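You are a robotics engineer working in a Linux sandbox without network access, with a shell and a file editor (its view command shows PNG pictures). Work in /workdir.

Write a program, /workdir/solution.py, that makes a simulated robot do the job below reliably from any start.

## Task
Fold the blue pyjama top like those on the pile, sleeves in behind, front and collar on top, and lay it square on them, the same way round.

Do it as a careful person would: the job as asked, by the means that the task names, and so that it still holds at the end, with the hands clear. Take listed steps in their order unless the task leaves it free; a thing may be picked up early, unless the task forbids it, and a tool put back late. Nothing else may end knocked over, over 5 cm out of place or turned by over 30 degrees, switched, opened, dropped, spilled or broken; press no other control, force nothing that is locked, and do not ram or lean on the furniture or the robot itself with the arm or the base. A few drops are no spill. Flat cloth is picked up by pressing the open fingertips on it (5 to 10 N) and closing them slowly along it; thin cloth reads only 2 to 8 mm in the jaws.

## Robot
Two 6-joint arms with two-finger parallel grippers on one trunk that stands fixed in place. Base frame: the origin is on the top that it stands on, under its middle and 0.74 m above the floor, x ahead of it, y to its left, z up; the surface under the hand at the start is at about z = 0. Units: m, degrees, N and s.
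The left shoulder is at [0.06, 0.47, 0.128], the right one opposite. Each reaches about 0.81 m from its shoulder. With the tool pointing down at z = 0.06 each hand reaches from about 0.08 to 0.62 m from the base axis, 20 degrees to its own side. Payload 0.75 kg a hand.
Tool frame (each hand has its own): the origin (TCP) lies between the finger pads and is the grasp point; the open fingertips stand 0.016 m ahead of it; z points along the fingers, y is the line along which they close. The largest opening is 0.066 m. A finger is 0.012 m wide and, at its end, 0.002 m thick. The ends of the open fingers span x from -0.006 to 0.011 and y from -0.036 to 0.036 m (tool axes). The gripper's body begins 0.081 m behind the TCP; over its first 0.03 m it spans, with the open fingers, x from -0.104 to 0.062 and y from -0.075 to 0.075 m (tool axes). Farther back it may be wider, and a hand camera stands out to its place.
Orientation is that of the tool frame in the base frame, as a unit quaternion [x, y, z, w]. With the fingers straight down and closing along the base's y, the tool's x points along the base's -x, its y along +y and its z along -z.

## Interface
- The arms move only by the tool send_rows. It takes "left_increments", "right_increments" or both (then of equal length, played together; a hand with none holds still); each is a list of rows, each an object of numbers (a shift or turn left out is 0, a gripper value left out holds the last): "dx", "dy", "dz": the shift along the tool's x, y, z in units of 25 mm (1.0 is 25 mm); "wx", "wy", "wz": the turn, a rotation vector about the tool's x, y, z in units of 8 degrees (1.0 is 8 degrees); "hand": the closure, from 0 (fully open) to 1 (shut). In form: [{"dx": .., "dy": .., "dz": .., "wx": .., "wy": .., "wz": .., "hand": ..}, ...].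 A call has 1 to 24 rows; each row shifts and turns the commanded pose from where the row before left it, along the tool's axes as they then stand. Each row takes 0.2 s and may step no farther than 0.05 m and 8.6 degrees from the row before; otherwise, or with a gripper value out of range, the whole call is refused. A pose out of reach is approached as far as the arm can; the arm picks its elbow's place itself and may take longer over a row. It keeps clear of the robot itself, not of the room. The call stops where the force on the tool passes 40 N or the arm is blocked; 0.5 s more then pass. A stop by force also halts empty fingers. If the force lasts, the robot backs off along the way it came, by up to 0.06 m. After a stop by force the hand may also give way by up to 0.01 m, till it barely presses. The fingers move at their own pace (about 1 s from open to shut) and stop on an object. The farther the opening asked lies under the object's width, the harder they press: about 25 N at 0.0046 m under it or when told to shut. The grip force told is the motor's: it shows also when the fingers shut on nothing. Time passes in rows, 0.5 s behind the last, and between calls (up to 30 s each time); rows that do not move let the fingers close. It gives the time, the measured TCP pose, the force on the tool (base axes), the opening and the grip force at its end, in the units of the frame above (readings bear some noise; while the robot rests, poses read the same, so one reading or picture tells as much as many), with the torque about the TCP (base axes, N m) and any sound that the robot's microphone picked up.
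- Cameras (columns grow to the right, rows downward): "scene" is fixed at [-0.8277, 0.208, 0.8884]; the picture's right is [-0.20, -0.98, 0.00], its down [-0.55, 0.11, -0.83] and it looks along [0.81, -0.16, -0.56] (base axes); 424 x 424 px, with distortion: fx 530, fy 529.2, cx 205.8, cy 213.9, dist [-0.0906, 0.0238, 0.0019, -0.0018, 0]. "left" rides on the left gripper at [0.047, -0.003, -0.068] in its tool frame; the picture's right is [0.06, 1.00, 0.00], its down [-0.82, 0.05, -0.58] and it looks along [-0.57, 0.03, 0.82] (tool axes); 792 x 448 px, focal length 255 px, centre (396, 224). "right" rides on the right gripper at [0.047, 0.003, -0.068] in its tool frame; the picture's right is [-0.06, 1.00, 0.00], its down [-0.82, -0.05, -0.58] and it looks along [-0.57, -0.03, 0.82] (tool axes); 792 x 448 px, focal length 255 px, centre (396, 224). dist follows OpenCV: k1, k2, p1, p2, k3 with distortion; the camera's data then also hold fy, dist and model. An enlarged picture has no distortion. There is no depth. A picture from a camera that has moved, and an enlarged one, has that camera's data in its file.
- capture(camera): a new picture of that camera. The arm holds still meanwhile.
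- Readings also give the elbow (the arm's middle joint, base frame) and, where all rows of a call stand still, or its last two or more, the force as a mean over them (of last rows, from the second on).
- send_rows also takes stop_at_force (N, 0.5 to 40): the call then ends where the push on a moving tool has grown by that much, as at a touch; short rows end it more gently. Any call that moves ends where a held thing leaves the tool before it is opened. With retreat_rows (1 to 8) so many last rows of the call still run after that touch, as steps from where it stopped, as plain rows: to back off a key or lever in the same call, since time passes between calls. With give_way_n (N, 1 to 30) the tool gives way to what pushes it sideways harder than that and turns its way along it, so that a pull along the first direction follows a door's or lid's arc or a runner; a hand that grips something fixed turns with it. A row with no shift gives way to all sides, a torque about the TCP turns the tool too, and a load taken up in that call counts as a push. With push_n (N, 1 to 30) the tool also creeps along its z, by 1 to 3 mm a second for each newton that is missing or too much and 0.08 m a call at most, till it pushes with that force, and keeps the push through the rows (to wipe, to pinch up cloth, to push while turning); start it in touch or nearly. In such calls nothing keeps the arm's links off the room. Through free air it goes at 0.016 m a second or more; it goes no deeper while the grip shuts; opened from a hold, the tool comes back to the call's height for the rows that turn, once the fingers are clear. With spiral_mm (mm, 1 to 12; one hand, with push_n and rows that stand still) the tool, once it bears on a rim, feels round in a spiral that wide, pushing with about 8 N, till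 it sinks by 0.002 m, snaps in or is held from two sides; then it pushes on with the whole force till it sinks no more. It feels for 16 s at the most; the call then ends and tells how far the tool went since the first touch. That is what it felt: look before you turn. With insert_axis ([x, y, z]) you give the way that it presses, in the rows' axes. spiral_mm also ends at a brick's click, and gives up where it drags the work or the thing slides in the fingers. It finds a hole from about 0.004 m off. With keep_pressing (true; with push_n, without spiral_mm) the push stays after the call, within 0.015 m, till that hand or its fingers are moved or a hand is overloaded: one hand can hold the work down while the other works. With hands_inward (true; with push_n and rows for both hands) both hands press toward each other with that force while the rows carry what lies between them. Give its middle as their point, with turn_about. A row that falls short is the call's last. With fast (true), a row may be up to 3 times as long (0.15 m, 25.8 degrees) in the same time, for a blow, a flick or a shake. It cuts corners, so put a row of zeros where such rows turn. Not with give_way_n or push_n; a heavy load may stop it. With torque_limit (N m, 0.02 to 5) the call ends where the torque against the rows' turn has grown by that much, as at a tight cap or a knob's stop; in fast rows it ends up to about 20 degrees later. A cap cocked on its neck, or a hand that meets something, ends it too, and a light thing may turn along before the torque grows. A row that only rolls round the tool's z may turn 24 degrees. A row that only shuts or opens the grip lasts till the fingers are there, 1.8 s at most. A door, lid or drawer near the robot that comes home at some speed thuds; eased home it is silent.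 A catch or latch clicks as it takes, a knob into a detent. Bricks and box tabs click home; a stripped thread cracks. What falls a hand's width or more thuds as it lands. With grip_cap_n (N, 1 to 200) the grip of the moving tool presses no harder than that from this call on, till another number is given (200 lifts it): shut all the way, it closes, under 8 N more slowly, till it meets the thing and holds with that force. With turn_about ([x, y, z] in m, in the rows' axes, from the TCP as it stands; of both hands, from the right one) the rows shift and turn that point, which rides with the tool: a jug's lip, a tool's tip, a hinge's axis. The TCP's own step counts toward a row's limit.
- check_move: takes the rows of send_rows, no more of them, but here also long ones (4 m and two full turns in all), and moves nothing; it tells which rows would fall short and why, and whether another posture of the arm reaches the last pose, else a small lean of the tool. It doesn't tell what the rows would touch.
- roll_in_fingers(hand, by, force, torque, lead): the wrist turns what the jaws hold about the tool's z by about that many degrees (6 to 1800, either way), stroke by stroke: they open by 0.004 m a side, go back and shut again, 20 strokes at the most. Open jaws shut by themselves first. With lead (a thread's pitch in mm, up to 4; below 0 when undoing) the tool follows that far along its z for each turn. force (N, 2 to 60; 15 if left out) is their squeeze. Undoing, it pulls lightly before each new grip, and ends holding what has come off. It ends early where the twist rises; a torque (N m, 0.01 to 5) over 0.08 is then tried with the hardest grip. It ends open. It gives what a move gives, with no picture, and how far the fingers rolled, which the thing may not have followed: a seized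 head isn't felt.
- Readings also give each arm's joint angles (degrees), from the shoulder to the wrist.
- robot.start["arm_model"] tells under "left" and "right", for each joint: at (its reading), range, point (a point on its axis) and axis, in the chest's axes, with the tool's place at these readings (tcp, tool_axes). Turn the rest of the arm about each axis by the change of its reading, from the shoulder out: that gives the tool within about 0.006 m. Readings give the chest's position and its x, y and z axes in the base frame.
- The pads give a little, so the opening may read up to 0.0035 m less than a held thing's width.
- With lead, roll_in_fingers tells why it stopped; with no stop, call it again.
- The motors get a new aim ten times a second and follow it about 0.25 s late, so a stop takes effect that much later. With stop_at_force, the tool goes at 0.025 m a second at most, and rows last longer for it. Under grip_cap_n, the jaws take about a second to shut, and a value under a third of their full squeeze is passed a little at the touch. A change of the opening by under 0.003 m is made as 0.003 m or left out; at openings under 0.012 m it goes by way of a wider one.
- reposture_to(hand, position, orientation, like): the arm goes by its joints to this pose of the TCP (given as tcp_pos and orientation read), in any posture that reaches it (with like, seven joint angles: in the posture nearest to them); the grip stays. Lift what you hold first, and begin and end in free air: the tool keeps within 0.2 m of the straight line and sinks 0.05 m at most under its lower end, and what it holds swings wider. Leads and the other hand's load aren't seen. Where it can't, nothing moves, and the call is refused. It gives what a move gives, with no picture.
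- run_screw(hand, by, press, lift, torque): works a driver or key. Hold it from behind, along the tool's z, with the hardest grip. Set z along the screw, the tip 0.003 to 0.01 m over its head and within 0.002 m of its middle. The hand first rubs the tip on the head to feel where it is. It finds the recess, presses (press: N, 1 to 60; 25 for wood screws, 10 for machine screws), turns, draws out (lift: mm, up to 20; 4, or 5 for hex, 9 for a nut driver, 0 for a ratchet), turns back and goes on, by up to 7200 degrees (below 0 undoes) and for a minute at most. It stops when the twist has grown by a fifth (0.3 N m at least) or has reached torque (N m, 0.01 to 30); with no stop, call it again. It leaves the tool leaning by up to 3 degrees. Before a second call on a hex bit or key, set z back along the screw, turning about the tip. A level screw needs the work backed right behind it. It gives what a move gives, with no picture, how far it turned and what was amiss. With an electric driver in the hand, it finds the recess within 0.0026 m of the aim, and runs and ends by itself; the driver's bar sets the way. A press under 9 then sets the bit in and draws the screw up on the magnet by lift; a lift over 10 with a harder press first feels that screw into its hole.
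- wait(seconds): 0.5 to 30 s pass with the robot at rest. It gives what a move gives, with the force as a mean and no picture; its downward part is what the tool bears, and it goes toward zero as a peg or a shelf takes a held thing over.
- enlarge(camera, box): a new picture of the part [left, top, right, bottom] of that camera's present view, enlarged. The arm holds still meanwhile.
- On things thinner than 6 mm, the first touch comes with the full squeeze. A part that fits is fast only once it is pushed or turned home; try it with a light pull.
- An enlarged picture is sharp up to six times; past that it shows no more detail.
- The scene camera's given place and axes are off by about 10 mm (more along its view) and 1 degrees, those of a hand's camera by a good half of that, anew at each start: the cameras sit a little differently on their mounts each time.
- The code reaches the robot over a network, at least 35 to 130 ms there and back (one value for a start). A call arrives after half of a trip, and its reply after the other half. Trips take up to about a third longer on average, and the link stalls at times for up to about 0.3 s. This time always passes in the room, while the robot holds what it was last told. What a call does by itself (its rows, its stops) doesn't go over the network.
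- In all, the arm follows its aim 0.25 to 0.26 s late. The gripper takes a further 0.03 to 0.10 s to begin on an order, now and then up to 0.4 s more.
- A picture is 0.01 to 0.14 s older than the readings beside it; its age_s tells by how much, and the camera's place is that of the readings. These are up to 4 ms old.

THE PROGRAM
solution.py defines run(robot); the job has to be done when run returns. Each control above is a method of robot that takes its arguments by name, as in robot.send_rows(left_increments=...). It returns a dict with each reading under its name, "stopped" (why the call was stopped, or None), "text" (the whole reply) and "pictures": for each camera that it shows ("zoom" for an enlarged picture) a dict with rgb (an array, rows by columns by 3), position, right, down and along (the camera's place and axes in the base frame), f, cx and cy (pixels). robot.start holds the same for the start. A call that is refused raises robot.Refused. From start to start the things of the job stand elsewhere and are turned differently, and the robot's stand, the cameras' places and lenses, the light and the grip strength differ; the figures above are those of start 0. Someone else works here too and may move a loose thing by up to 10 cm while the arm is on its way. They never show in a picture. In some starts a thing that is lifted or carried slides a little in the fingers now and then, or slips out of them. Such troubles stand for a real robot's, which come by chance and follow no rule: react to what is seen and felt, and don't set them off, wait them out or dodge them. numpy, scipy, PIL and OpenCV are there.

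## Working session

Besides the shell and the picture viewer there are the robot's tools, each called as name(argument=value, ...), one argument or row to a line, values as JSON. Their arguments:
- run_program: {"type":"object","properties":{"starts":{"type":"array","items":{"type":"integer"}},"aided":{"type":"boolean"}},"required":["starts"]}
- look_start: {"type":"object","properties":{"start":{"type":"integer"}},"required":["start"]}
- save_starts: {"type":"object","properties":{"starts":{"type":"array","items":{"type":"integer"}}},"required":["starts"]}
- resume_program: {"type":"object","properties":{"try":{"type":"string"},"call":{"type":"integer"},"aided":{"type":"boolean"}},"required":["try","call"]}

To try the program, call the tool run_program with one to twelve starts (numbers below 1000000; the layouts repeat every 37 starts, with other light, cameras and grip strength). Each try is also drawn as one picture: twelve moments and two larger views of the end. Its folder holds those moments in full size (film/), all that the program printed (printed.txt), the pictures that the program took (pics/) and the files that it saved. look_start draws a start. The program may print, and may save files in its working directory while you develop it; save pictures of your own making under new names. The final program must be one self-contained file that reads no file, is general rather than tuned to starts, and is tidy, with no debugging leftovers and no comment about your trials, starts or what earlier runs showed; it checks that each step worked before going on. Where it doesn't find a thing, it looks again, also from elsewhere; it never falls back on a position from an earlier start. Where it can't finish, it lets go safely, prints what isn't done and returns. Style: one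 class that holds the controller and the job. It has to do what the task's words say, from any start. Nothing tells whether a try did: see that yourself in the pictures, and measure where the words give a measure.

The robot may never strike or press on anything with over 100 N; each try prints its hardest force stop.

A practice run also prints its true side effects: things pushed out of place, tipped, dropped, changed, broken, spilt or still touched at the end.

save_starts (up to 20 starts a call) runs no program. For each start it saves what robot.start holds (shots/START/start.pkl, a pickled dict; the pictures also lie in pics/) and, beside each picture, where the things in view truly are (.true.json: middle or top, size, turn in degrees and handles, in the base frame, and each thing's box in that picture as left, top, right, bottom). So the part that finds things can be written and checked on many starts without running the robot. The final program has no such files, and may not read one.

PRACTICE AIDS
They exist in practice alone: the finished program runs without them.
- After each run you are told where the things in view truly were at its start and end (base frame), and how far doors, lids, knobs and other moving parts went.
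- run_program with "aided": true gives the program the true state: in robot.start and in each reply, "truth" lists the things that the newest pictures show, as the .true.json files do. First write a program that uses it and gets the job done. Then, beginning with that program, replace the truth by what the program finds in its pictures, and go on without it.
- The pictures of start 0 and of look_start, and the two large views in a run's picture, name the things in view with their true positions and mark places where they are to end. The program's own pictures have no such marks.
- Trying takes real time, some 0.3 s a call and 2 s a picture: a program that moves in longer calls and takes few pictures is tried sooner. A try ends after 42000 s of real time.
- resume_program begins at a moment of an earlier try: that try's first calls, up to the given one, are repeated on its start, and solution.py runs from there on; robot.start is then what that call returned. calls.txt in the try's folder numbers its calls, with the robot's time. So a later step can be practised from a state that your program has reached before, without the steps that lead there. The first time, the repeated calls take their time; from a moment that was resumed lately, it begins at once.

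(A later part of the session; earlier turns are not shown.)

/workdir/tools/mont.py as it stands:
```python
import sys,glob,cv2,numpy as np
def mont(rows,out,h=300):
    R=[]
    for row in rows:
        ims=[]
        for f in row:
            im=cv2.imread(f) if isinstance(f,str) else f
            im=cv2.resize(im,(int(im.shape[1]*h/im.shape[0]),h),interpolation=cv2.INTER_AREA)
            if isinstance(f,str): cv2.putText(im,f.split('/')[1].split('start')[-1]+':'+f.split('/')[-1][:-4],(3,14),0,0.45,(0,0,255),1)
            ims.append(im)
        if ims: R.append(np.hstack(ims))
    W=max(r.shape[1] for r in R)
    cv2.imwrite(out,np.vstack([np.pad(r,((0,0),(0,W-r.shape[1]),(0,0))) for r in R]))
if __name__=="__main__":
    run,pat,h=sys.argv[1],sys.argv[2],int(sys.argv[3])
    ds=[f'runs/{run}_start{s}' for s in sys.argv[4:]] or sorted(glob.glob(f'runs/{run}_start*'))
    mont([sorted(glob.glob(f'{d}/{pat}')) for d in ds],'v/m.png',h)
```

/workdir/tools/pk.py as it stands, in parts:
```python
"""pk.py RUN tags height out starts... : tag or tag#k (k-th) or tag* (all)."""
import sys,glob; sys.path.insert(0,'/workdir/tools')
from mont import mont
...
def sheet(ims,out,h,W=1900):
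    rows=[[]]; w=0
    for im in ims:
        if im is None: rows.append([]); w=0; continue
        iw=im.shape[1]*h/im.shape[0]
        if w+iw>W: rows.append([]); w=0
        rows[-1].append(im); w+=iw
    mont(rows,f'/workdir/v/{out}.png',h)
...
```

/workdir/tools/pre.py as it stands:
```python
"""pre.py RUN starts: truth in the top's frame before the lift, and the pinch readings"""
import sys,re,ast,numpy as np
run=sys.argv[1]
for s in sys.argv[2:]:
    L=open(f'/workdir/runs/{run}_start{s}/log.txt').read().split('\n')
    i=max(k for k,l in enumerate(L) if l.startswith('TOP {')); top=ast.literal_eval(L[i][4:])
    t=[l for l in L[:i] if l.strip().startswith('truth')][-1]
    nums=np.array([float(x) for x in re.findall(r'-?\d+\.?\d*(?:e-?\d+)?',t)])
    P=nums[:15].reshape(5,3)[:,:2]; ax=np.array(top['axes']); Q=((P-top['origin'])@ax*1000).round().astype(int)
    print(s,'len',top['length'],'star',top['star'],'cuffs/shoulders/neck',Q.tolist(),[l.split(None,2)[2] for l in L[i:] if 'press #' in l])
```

View /workdir/v/out.png

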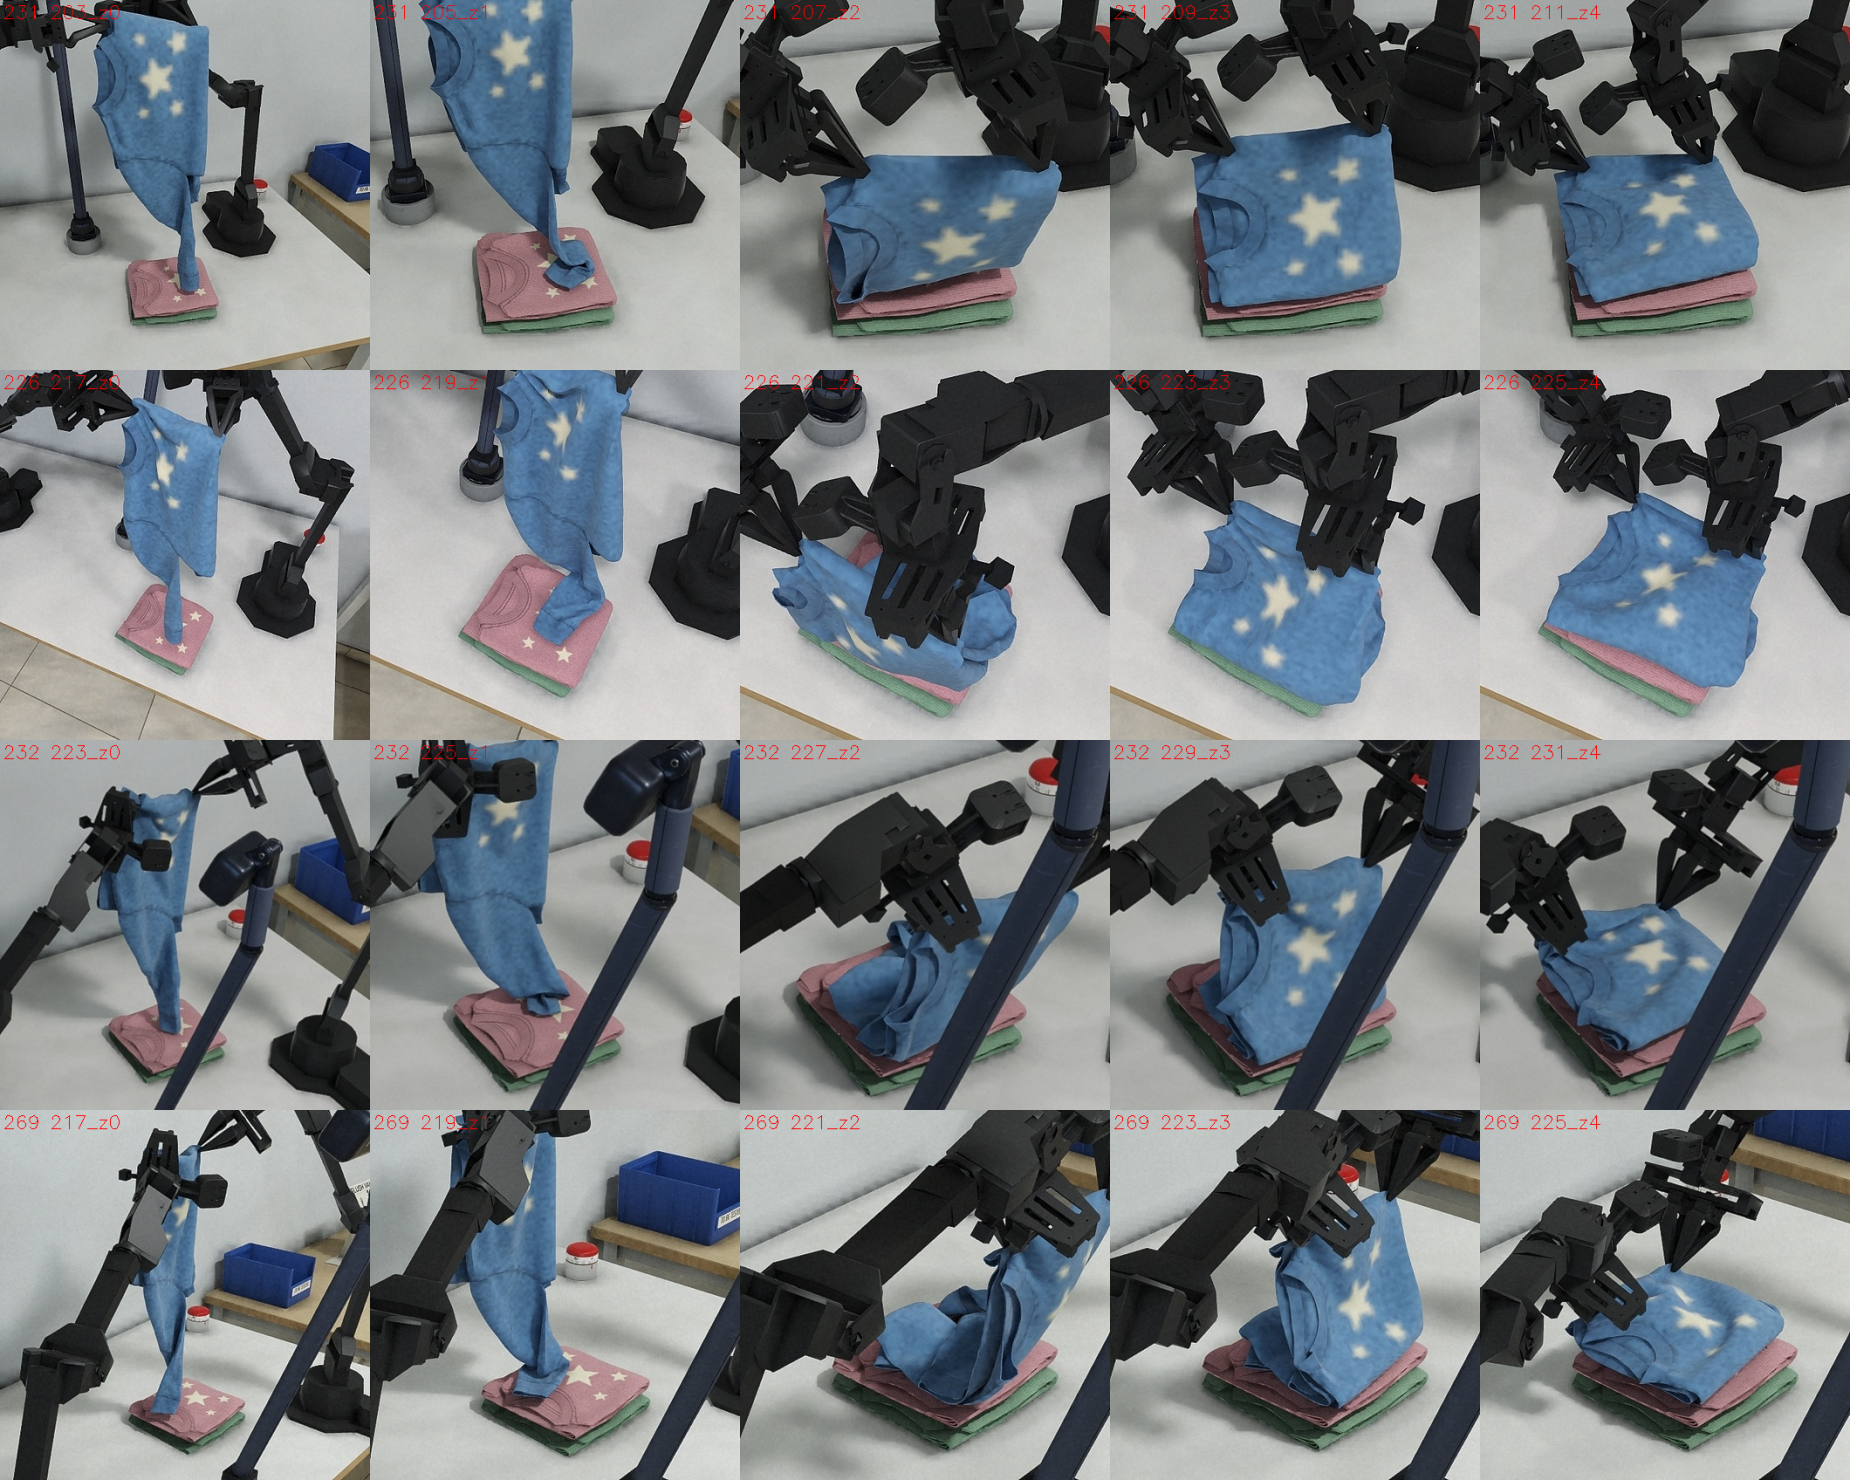

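```bash
cd /workdir && python3 tools/pre.py 025 226 231 223 255 227 263 232 269 225 240 238 246; for s in 226 231 223 255 227 263 232 269 225 240 238 246; do echo "$s $(grep 'in pile' runs/025_start$s/log.txt | sed -n '1p' | cut -c16-)"; done; for s in 226 231 223 255 227 263 232 269 225 240 238 246; do echo "$s $(grep 'in pile' runs/025_start$s/log.txt | sed -n '3p' | cut -c16-)"; done;  for s in 226 231 223 255 227 263 232 269 225 240 238 246; do echo "$s $(grep 'RESULT' runs/025_start$s/log.txt | sed -n '1p' | cut -c8-170)"; done
```

```text
226 len 0.204 star 0.091 cuffs/shoulders/neck [[-16, 270], [-29, -195], [141, -154], [156, 156], [177, -2]] ["45 {'left': 7.0, 'right': 6.2}"]
231 len 0.206 star 0.089 cuffs/shoulders/neck [[13, 266], [-7, -186], [147, -158], [150, 155], [189, 2]] ["45 {'left': 6.2, 'right': 6.9}"]
223 len 0.204 star 0.092 cuffs/shoulders/neck [[-29, 275], [11, -217], [135, -159], [156, 158], [186, -2]] ["45 {'left': 4.5, 'right': 3.8}"]
255 len 0.2 star 0.09 cuffs/shoulders/neck [[68, 257], [75, -230], [127, -163], [143, 157], [180, -1]] ["45 {'left': 6.9, 'right': 3.7}"]
227 len 0.202 star 0.091 cuffs/shoulders/neck [[115, 231], [7, -197], [152, -154], [168, 162], [203, -1]] ["45 {'left': 6.4, 'right': 3.8}"]
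263 len 0.2 star 0.086 cuffs/shoulders/neck [[-26, 266], [-91, -256], [134, -153], [157, 155], [188, -5]] ["45 {'left': 5.0, 'right': 4.6}"]
232 len 0.2 star 0.09 cuffs/shoulders/neck [[17, 283], [-13, -224], [137, -154], [158, 157], [180, -6]] ["45 {'left': 5.5, 'right': 4.8}"]
269 len 0.204 star 0.09 cuffs/shoulders/neck [[-9, 279], [11, -234], [147, -156], [152, 159], [193, -2]] ["45 {'left': 5.8, 'right': 6.7}"]
225 len 0.198 star 0.089 cuffs/shoulders/neck [[-14, 230], [-2, -189], [137, -159], [134, 154], [177, -4]] ["45 {'left': 3.8, 'right': 6.2}"]
240 len 0.2 star 0.084 cuffs/shoulders/neck [[100, 252], [22, -231], [141, -161], [149, 156], [189, -4]] ["45 {'left': 4.1, 'right': 5.2}"]
238 len 0.196 star 0.088 cuffs/shoulders/neck [[17, 282], [6, -218], [137, -158], [156, 154], [189, -5]] ["45 {'left': 3.0, 'right': 5.6}"]
246 len 0.204 star 0.088 cuffs/shoulders/neck [[67, 262], [20, -179], [149, -160], [152, 151], [191, -9]] ["45 {'left': 4.0, 'right': 4.5}"]
226 hands [[30, -16], [20, 129]] cuffs/shoulders/neck [[-63, -48], [5, -68], [23, 114], [-21, 120], [9, 136]] z [71, 279, 553, 349, 507]
231 hands [[26, -16], [11, 126]] cuffs/shoulders/neck [[-73, -40], [2, -52], [33, 95], [-4, 110], [5, 138]] z [76, 265, 562, 347, 514]
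223 hands [[34, -29], [22, 115]] cuffs/shoulders/neck [[-15, -71], [59, -1], [29, 90], [-8, 105], [-8, 126]] z [70, 279, 545, 345, 514]
255 hands [[32, -32], [18, 119]] cuffs/shoulders/neck [[-59, -48], [83, -34], [22, 96], [2, 89], [16, 116]] z [81, 272, 538, 347, 512]
227 hands [[27, -25], [9, 122]] cuffs/shoulders/neck [[-60, -24], [16, -61], [35, 102], [-9, 107], [-5, 134]] z [79, 285, 567, 352, 519]
263 hands [[38, -18], [19, 122]] cuffs/shoulders/neck [[-39, -41], [2, -27], [26, 104], [-20, 112], [-18, 133]] z [73, 280, 565, 356, 522]
232 hands [[8, 124], [7, -30]] cuffs/shoulders/neck [[-31, -13], [36, -38], [36, 91], [13, 133], [35, 132]] z [56, 266, 567, 343, 508]
269 hands [[-3, 122], [7, -30]] cuffs/shoulders/neck [[10, 90], [30, -44], [31, 100], [19, 133], [17, 140]] z [57, 285, 573, 330, 504]
225 hands [[3, 119], [11, -34]] cuffs/shoulders/neck [[-38, 36], [33, -44], [28, 89], [5, 110], [26, 129]] z [56, 288, 572, 328, 493]
240 hands [[-4, 115], [10, -36]] cuffs/shoulders/neck [[-55, 59], [49, -69], [27, 89], [18, 131], [33, 126]] z [55, 297, 566, 341, 510]
238 hands [[9, 126], [15, -26]] cuffs/shoulders/neck [[-44, 87], [34, -36], [28, 106], [33, 140], [39, 135]] z [57, 284, 571, 336, 508]
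246 hands [[5, 128], [13, -21]] cuffs/shoulders/neck [[-24, 10], [42, -44], [38, 99], [22, 116], [28, 138]] z [56, 279, 576, 331, 502]
226 hands [[-133, -72], [-121, 87]] cuffs/shoulders/neck [[-51, -47], [41, -89], [-110, 69], [-63, 86], [-134, 103]] z [57, 60, 215, 57, 168]
231 hands [[-138, -72], [-128, 79]] cuffs/shoulders/neck [[-69, -22], [31, -61], [-114, 61], [-41, 72], [-144, 97]] z [58, 54, 210, 53, 163]
223 hands [[-146, -79], [-113, 71]] cuffs/shoulders/neck [[14, -53], [71, -53], [-108, 34], [-59, 79], [-138, 88]] z [54, 61, 206, 53, 175]
255 hands [[-140, -78], [-116, 76]] cuffs/shoulders/neck [[-45, -38], [73, -65], [-117, 51], [-70, 80], [-122, 93]] z [55, 59, 205, 62, 178]
227 hands [[-137, -56], [-127, 96]] cuffs/shoulders/neck [[-43, 7], [10, -64], [-110, 73], [-90, 89], [-140, 120]] z [57, 60, 221, 54, 172]
263 hands [[-126, -51], [-118, 100]] cuffs/shoulders/neck [[-23, -43], [6, -39], [-108, 81], [-87, 90], [-133, 120]] z [54, 70, 214, 54, 166]
232 hands [[-132, 90], [-148, -66]] cuffs/shoulders/neck [[-28, -19], [67, -56], [-113, 59], [-68, 102], [-126, 104]] z [56, 54, 217, 60, 171]
269 hands [[-137, 84], [-148, -73]] cuffs/shoulders/neck [[14, 84], [38, -68], [-114, 58], [-45, 96], [-138, 100]] z [57, 55, 206, 53, 163]
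225 hands [[-124, 79], [-151, -75]] cuffs/shoulders/neck [[-38, 35], [26, -67], [-109, 52], [-44, 82], [-118, 96]] z [57, 59, 221, 61, 165]
240 hands [[-129, 74], [-150, -82]] cuffs/shoulders/neck [[-54, 55], [36, -77], [-110, 47], [-93, 114], [-126, 100]] z [55, 58, 216, 55, 181]
238 hands [[-126, 106], [-136, -52]] cuffs/shoulders/neck [[-46, 81], [-2, -35], [-106, 88], [-65, 133], [-135, 130]] z [55, 53, 229, 39, 189]
246 hands [[-129, 104], [-137, -49]] cuffs/shoulders/neck [[-18, 4], [5, -44], [-104, 83], [-78, 92], [-141, 124]] z [55, 70, 208, 64, 164]
226 corners [[-106, 91], [-71, -120], [97, -95], [61, 100]] own [[-49, -47], [40, -90], [69, 55], [-65, 88], [9, 93]] centre [[-4, -33]] 0.068 top 0.102 open 0.23 pile
231 corners [[-81, -94], [90, -102], [111, 84], [-88, 96]] own [[-67, -25], [33, -60], [70, 52], [-43, 72], [9, 88]] centre [[2, -19]] 0.067 top 0.096 open 0.22 pile [
223 corners [[-96, 101], [-75, -99], [94, -99], [102, 92]] own [[15, -52], [72, -67], [57, 29], [-60, 78], [2, 90]] centre [[-1, -28]] 0.066 top 0.096 open 0.24 pile [
255 corners [[-101, 80], [-71, -130], [101, -92], [51, 98]] own [[-45, -38], [75, -64], [42, 47], [-68, 76], [-1, 82]] centre [[-8, -38]] 0.072 top 0.11 open 0.22 pile
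227 corners [[-98, 112], [-110, -76], [97, -93], [111, 90]] own [[-40, 8], [13, -67], [83, 37], [-92, 84], [22, 95]] centre [[-6, -13]] 0.065 top 0.09 open 0.25 pile [
263 corners [[-117, 88], [-92, -78], [102, -98], [108, 94]] own [[-23, -43], [12, -41], [83, 50], [-89, 87], [13, 95]] centre [[1, -17]] 0.066 top 0.096 open 0.25 pile
232 corners [[-79, -74], [91, -92], [113, 92], [-100, 103]] own [[-26, -19], [65, -60], [68, 44], [-71, 101], [17, 95]] centre [[6, -3]] 0.067 top 0.094 open 0.22 pile
269 corners [[-91, 99], [-51, -118], [94, -102], [109, 91]] own [[14, 84], [39, -67], [71, 48], [-45, 96], [20, 93]] centre [[9, -9]] 0.066 top 0.095 open 0.22 pile [ 
225 corners [[-88, 96], [-48, -121], [96, -97], [108, 92]] own [[-37, 34], [29, -68], [69, 50], [-44, 79], [1, 88]] centre [[2, -13]] 0.067 top 0.096 open 0.22 pile [ 
240 corners [[-110, 102], [-58, -108], [99, -102], [90, 98]] own [[-54, 55], [37, -78], [78, 46], [-89, 109], [18, 102]] centre [[-4, -7]] 0.065 top 0.094 open 0.25 pi
238 corners [[-97, 119], [-67, -94], [90, -98], [100, 90]] own [[-45, 76], [-2, -36], [76, 57], [-73, 114], [36, 104]] centre [[1, 3]] 0.067 top 0.095 open 0.23 pile [
246 corners [[-102, 92], [-85, -77], [102, -94], [104, 98]] own [[-17, 4], [9, -45], [67, 55], [-75, 88], [23, 99]] centre [[2, -11]] 0.067 top 0.096 open 0.23 pile [ 
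```

```bash
cd /workdir && cat > tools/last.py <<'EOF'
"""last.py RUN out starts: the last survey before the lift"""
import sys,glob,cv2; sys.path.insert(0,'/workdir/tools')
from pk import sheet
run,out=sys.argv[1],sys.argv[2]; ims=[]
for s in sys.argv[3:]:
    fs=sorted(glob.glob(f'/workdir/runs/{run}_start{s}/s*_[AL].jpg'))
    if not fs: continue
    im=cv2.imread(fs[-1])[50:290,90:510].copy(); cv2.putText(im,s,(3,16),0,0.6,(0,0,255),2); ims.append(im)
sheet(ims,out,355)
EOF
python3 tools/last.py 025 a 226 231 223 255 227 263 232 269 225 240 238 246
```

```text
(no output)
```

View /workdir/v/a.png

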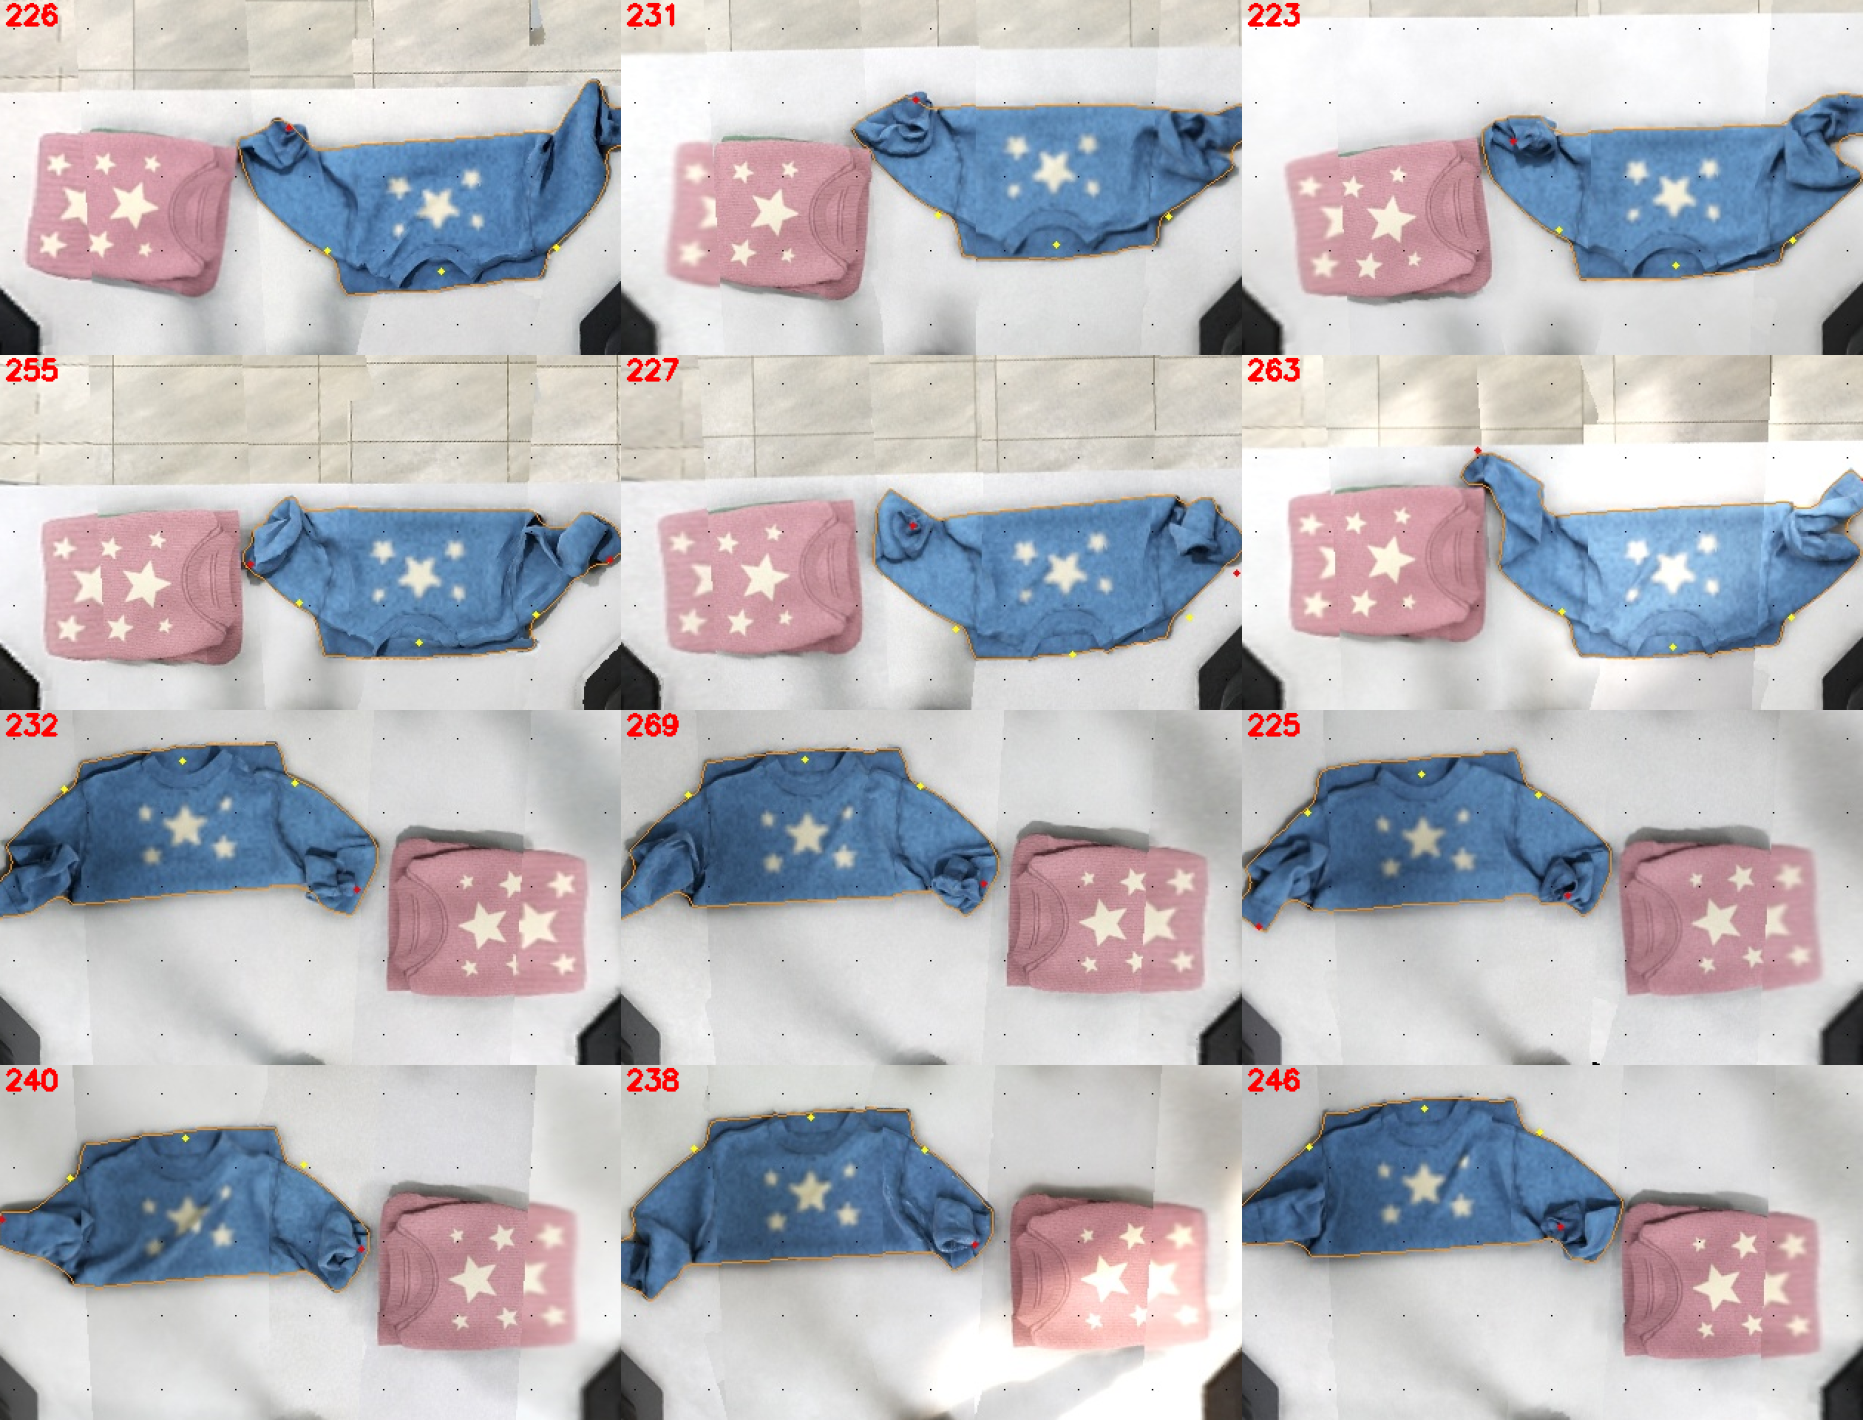

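```bash
cd /workdir && python3 tools/pk.py 025 'out*,end#1' 230 out 226 227 225 240 246 269 223 263; for s in 226 227 225 240 246 269 223 263; do echo "== $s"; grep -E "sides|TUCK|tips" runs/025_start$s/log.txt | cut -c1-200; done
```

```text
== 226
   sides [(26, 110, 102), (58, 104, 91), (-20, 107, 104), (-14, 122, 112)] pile [  0.257   0.216 174.   ] seen [  0.253   0.222 175.277]
TUCK [1.    0.058 0.104 0.091]
      tips [(-59, 121, 44), (-55, 108, 25), (-54, 107, 49), (-56, 103, 58), (-55, 92, 59), (-56, 80, 59), (-55, 70, 58), (-59, 119, 71)] lean 45.0
   sides [(28, 110, 102), (66, 101, 90), (-18, 107, 105), (-12, 122, 112)] pile [  0.257   0.216 174.   ] seen [  0.253   0.222 175.277]
TUCK [ 3.    -0.012  0.122  0.105]
      tips [(-7, -155, 47), (-5, -126, 39), (0, -122, 52), (-2, -116, 55), (-4, -110, 57), (-6, -103, 57), (-7, -97, 57), (-6, -149, 63)] lean 50.0
   sides [(28, 110, 102), (54, 101, 89), (-18, 107, 105), (-74, 117, 106)] pile [  0.257   0.216 174.   ] seen [  0.253   0.222 175.277]
TUCK [ 3.    -0.074  0.117  0.105]
      tips [(-69, -151, 46), (-68, -127, 40), (-64, -125, 52), (-63, -118, 54), (-64, -110, 55), (-67, -105, 57), (-68, -97, 57), (-67, -145, 62)] lean 50.0
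   sides [(28, 110, 102), (64, 101, 90), (-6, 108, 105), (2, 114, 107)] pile [  0.257   0.216 174.   ] seen [  0.253   0.222 175.277]
== 227
   sides [(54, 116, 105), (82, 112, 99), (0, 116, 114), (-22, 112, 91)] pile [   0.235    0.199 -175.   ] seen [   0.237    0.208 -173.121]
TUCK [ 3.    -0.022  0.112  0.091]
      tips [(-24, -148, 47), (-23, -130, 39), (-16, -127, 54), (-19, -118, 58), (-22, -107, 59), (-22, -96, 58), (-23, -87, 57), (-25, -142, 58)] lean 50.0
   sides [(54, 116, 104), (82, 112, 99), (-2, 117, 115), (-44, 106, 90)] pile [   0.235    0.199 -175.   ] seen [   0.237    0.208 -173.121]
TUCK [ 3.    -0.044  0.106  0.09 ]
      tips [(-47, -144, 49), (-45, -130, 40), (-38, -129, 53), (-41, -117, 56), (-42, -107, 57), (-45, -97, 58), (-46, -86, 57), (-47, -139, 60)] lean 50.0
   sides [(58, 116, 104), (82, 112, 99), (2, 117, 114), (-10, 96, 88)] pile [   0.235    0.199 -175.   ] seen [   0.237    0.208 -173.121]
TUCK [1.    0.082 0.112 0.099]
      tips [(-93, 122, 43), (-88, 103, 23), (-88, 104, 50), (-89, 98, 59), (-88, 90, 59), (-87, 81, 58), (-86, 72, 60), (-93, 121, 71)] lean 25.0
   sides [(50, 116, 104), (34, 107, 98), (-34, 119, 115), (-12, 96, 88)] pile [   0.235    0.199 -175.   ] seen [   0.237    0.208 -173.121]
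== 225
{'HANG': [(0.0, 0.1, 0.49, 0.0, 0.0), (0.015, 0.05, 0.535, 0.0, 0.0)], 'PLEATS': [[(0.02, 0.05, 0.5, 0.0, 0.0), (0.05, 0.05, 0.42, 0.0, 0.0)], [(0.02, 0.04, 0.31, -0.006, 0.0), (-0.05, 0.025, 0.26, -0
   sides [(64, 119, 107), (38, 109, 95), (-70, 90, 76), (-34, 118, 100)] pile [ 0.267 -0.205  7.   ] seen [ 0.266 -0.206  6.49 ]
TUCK [ 3.    -0.034  0.118  0.1  ]
      tips [(-33, -145, 47), (-34, -121, 39), (-42, -120, 50), (-36, -113, 57), (-37, -107, 57), (-35, -100, 57), (-35, -94, 56), (-31, -141, 59)] lean 25.0
   sides [(68, 120, 107), (38, 109, 94), (-70, 89, 76), (-18, 116, 101)] pile [ 0.267 -0.205  7.   ] seen [ 0.266 -0.206  6.49 ]
TUCK [ 3.    -0.018  0.116  0.101]
      tips [(-18, -144, 46), (-18, -120, 39), (-25, -120, 51), (-21, -114, 56), (-20, -107, 58), (-20, -101, 58), (-19, -96, 56), (-17, -139, 58)] lean 25.0
   sides [(64, 119, 107), (36, 109, 94), (-70, 90, 76), (-20, 117, 100)] pile [ 0.267 -0.205  7.   ] seen [ 0.266 -0.206  6.49 ]
TUCK [ 3.    -0.02   0.117  0.1  ]
      tips [(-20, -146, 46), (-20, -121, 41), (-27, -120, 50), (-24, -113, 55), (-22, -106, 57), (-21, -100, 58), (-21, -94, 58), (-19, -140, 57)] lean 25.0
   sides [(68, 120, 107), (44, 109, 95), (-70, 90, 76), (-12, 113, 95)] pile [ 0.267 -0.205  7.   ] seen [ 0.266 -0.206  6.49 ]
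== 240
   sides [(50, 113, 108), (88, 121, 102), (-96, 104, 91), (-20, 114, 96)] pile [ 0.269 -0.205  1.   ] seen [ 0.265 -0.206  1.572]
TUCK [1.    0.088 0.121 0.102]
      tips [(-91, 139, 42), (-93, 112, 23), (-94, 113, 53), (-94, 110, 59), (-95, 101, 59), (-93, 93, 58), (-94, 85, 58), (-91, 141, 70)] lean 35.0
   sides [(52, 113, 109), (26, 115, 102), (-92, 106, 91), (-22, 114, 96)] pile [ 0.269 -0.205  1.   ] seen [ 0.265 -0.206  1.572]
TUCK [ 3.    -0.022  0.114  0.096]
      tips [(-21, -146, 45), (-25, -122, 40), (-29, -118, 54), (-29, -110, 56), (-26, -101, 57), (-24, -91, 58), (-24, -83, 58), (-24, -136, 61)] lean 50.0
   sides [(54, 113, 108), (44, 115, 102), (-92, 106, 91), (8, 102, 94)] pile [ 0.269 -0.205  1.   ] seen [ 0.265 -0.206  1.572]
TUCK [1.    0.044 0.115 0.102]
      tips [(-47, 134, 43), (-49, 113, 24), (-49, 114, 51), (-50, 110, 59), (-50, 101, 59), (-50, 94, 59), (-49, 85, 58), (-47, 135, 71)] lean 40.0
   sides [(54, 113, 108), (30, 111, 100), (-82, 104, 92), (10, 102, 94)] pile [ 0.269 -0.205  1.   ] seen [ 0.265 -0.206  1.572]
== 246
{'PLEATS': [[(0.02, 0.06, 0.5, 0.0, 0.0), (0.07, 0.06, 0.41, 0.0, 0.0)], [(-0.03, 0.055, 0.29, 0.0, -0.005), (-0.132, 0.04, 0.205, 0.0, -0.015)], [(-0.1, 0.04, 0.185, 0.0, -0.012), (-0.035, 0.035, 0.1
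   sides [(62, 120, 112), (74, 114, 93), (-78, 101, 88), (-22, 116, 89)] pile [ 0.255 -0.206  3.   ] seen [ 0.254 -0.207  3.511]
TUCK [ 3.    -0.022  0.116  0.089]
      tips [(-19, -143, 48), (-20, -121, 40), (-24, -119, 50), (-25, -111, 54), (-24, -102, 58), (-23, -93, 59), (-22, -84, 57), (-17, -137, 60)] lean 25.0
   sides [(62, 120, 110), (74, 114, 93), (-76, 101, 88), (16, 94, 87)] pile [ 0.255 -0.206  3.   ] seen [ 0.254 -0.207  3.511]
TUCK [1.    0.074 0.114 0.093]
      tips [(-69, 136, 44), (-76, 113, 23), (-77, 113, 51), (-77, 111, 57), (-77, 101, 57), (-76, 91, 57), (-76, 82, 57), (-73, 134, 69)] lean 25.0
   sides [(62, 120, 112), (56, 110, 94), (-72, 104, 88), (16, 94, 88)] pile [ 0.255 -0.206  3.   ] seen [ 0.254 -0.207  3.511]
TUCK [1.    0.056 0.11  0.094]
      tips [(-52, 132, 42), (-58, 114, 23), (-59, 113, 52), (-59, 110, 58), (-59, 101, 58), (-59, 92, 57), (-58, 83, 57), (-55, 131, 68)] lean 25.0
   sides [(62, 120, 111), (38, 109, 95), (-74, 105, 88), (18, 94, 88)] pile [ 0.255 -0.206  3.   ] seen [ 0.254 -0.207  3.511]
== 269
{'TUCK_DEPTH': 0.008, 'TUCK_LEAN': 25, 'TUCK_ROLL': 0, 'TUCK_OPENING': 0.025, 'TUCK_LEVEL': 0.056}
   sides [(66, 123, 107), (28, 112, 94), (-80, 91, 79), (-42, 116, 98)] pile [ 0.272 -0.213  1.   ] seen [ 0.267 -0.216  0.148]
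TUCK [1.    0.028 0.112 0.094]
      tips [(-29, 129, 44), (-32, 111, 20), (-33, 110, 49), (-32, 110, 55), (-32, 99, 58), (-31, 90, 57), (-32, 83, 56), (-28, 131, 70)] lean 25.0
   sides [(66, 123, 107), (26, 108, 92), (-72, 91, 79), (-44, 117, 98)] pile [ 0.272 -0.213  1.   ] seen [ 0.267 -0.216  0.148]
TUCK [ 3.    -0.044  0.117  0.098]
      tips [(-51, -149, 43), (-54, -125, 36), (-52, -122, 53), (-52, -115, 55), (-49, -108, 59), (-48, -100, 58), (-49, -93, 57), (-47, -141, 59)] lean 25.0
   sides [(64, 123, 109), (28, 106, 92), (-62, 89, 79), (-42, 116, 98)] pile [ 0.272 -0.213  1.   ] seen [ 0.267 -0.216  0.148]
TUCK [ 3.    -0.042  0.116  0.098]
      tips [(-47, -149, 45), (-49, -123, 37), (-53, -122, 51), (-52, -115, 55), (-48, -107, 59), (-48, -100, 57), (-48, -94, 56), (-43, -138, 59)] lean 25.0
   sides [(64, 123, 109), (26, 108, 92), (-74, 91, 79), (-44, 116, 98)] pile [ 0.272 -0.213  1.   ] seen [ 0.267 -0.216  0.148]
== 223
{'HANG': [(0.0, 0.1, 0.49, 0.0, 0.0), (0.015, 0.05, 0.535, 0.0, 0.0)], 'PLEATS': [[(0.02, 0.05, 0.5, 0.0, 0.0), (0.05, 0.05, 0.42, 0.0, 0.0)], [(0.02, 0.04, 0.31, -0.006, 0.0), (-0.05, 0.025, 0.26, -0
   sides [(36, 106, 101), (46, 111, 95), (-70, 108, 97), (-12, 130, 96)] pile [   0.246    0.193 -171.   ] seen [   0.242    0.199 -170.348]
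TUCK [ 3.    -0.012  0.13   0.096]
      tips [(-17, -162, 45), (-6, -128, 36), (-7, -127, 52), (-7, -117, 57), (-9, -111, 57), (-9, -104, 56), (-10, -95, 56), (-11, -157, 59)] lean 25.0
   sides [(38, 106, 102), (48, 111, 96), (-70, 108, 98), (-12, 114, 93)] pile [   0.246    0.193 -171.   ] seen [   0.242    0.199 -170.348]
TUCK [ 3.    -0.012  0.114  0.093]
      tips [(-15, -146, 43), (-9, -128, 38), (-5, -127, 52), (-8, -117, 59), (-9, -109, 57), (-9, -100, 55), (-8, -92, 56), (-11, -142, 57)] lean 25.0
   sides [(38, 106, 101), (50, 111, 95), (-68, 107, 98), (-18, 110, 92)] pile [   0.246    0.193 -171.   ] seen [   0.242    0.199 -170.348]
TUCK [ 3.    -0.018  0.11   0.092]
      tips [(-20, -144, 46), (-16, -127, 37), (-13, -128, 51), (-13, -117, 57), (-15, -107, 58), (-14, -101, 57), (-13, -91, 56), (-17, -137, 58)] lean 25.0
   sides [(36, 106, 101), (48, 111, 96), (-70, 108, 99), (-20, 109, 92)] pile [   0.246    0.193 -171.   ] seen [   0.242    0.199 -170.348]
== 263
{'PLEATS': [[(0.02, 0.06, 0.5, 0.0, 0.0), (0.07, 0.06, 0.41, 0.0, 0.0)], [(-0.03, 0.055, 0.29, 0.0, -0.005), (-0.132, 0.04, 0.205, 0.0, -0.015)], [(-0.1, 0.04, 0.185, 0.0, -0.012), (-0.035, 0.035, 0.1
   sides [(8, 113, 110), (56, 113, 100), (-70, 117, 107), (-14, 98, 91)] pile [   0.262    0.196 -177.   ] seen [   0.257    0.202 -176.476]
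TUCK [1.    0.056 0.113 0.1  ]
      tips [(-50, 128, 48), (-50, 107, 21), (-52, 110, 48), (-53, 108, 57), (-52, 99, 57), (-53, 93, 58), (-52, 85, 56), (-55, 132, 74)] lean 25.0
   sides [(4, 113, 111), (48, 110, 99), (-70, 117, 107), (-16, 99, 91)] pile [   0.262    0.197 -177.   ] seen [   0.257    0.202 -176.476]
TUCK [1.    0.048 0.11  0.099]
      tips [(-43, 127, 45), (-42, 109, 20), (-42, 110, 50), (-45, 107, 58), (-45, 99, 59), (-44, 91, 57), (-45, 85, 57), (-47, 126, 71)] lean 25.0
   sides [(6, 113, 110), (38, 112, 99), (-68, 117, 108), (-18, 99, 91)] pile [   0.262    0.197 -177.   ] seen [   0.257    0.202 -176.476]
TUCK [1.    0.038 0.112 0.099]
      tips [(-34, 131, 46), (-33, 109, 20), (-33, 108, 48), (-33, 109, 57), (-33, 99, 58), (-32, 92, 58), (-35, 85, 57), (-40, 129, 70)] lean 25.0
   sides [(0, 113, 110), (42, 115, 99), (-66, 117, 108), (-22, 99, 91)] pile [   0.262    0.197 -177.   ] seen [   0.257    0.202 -176.476]
```

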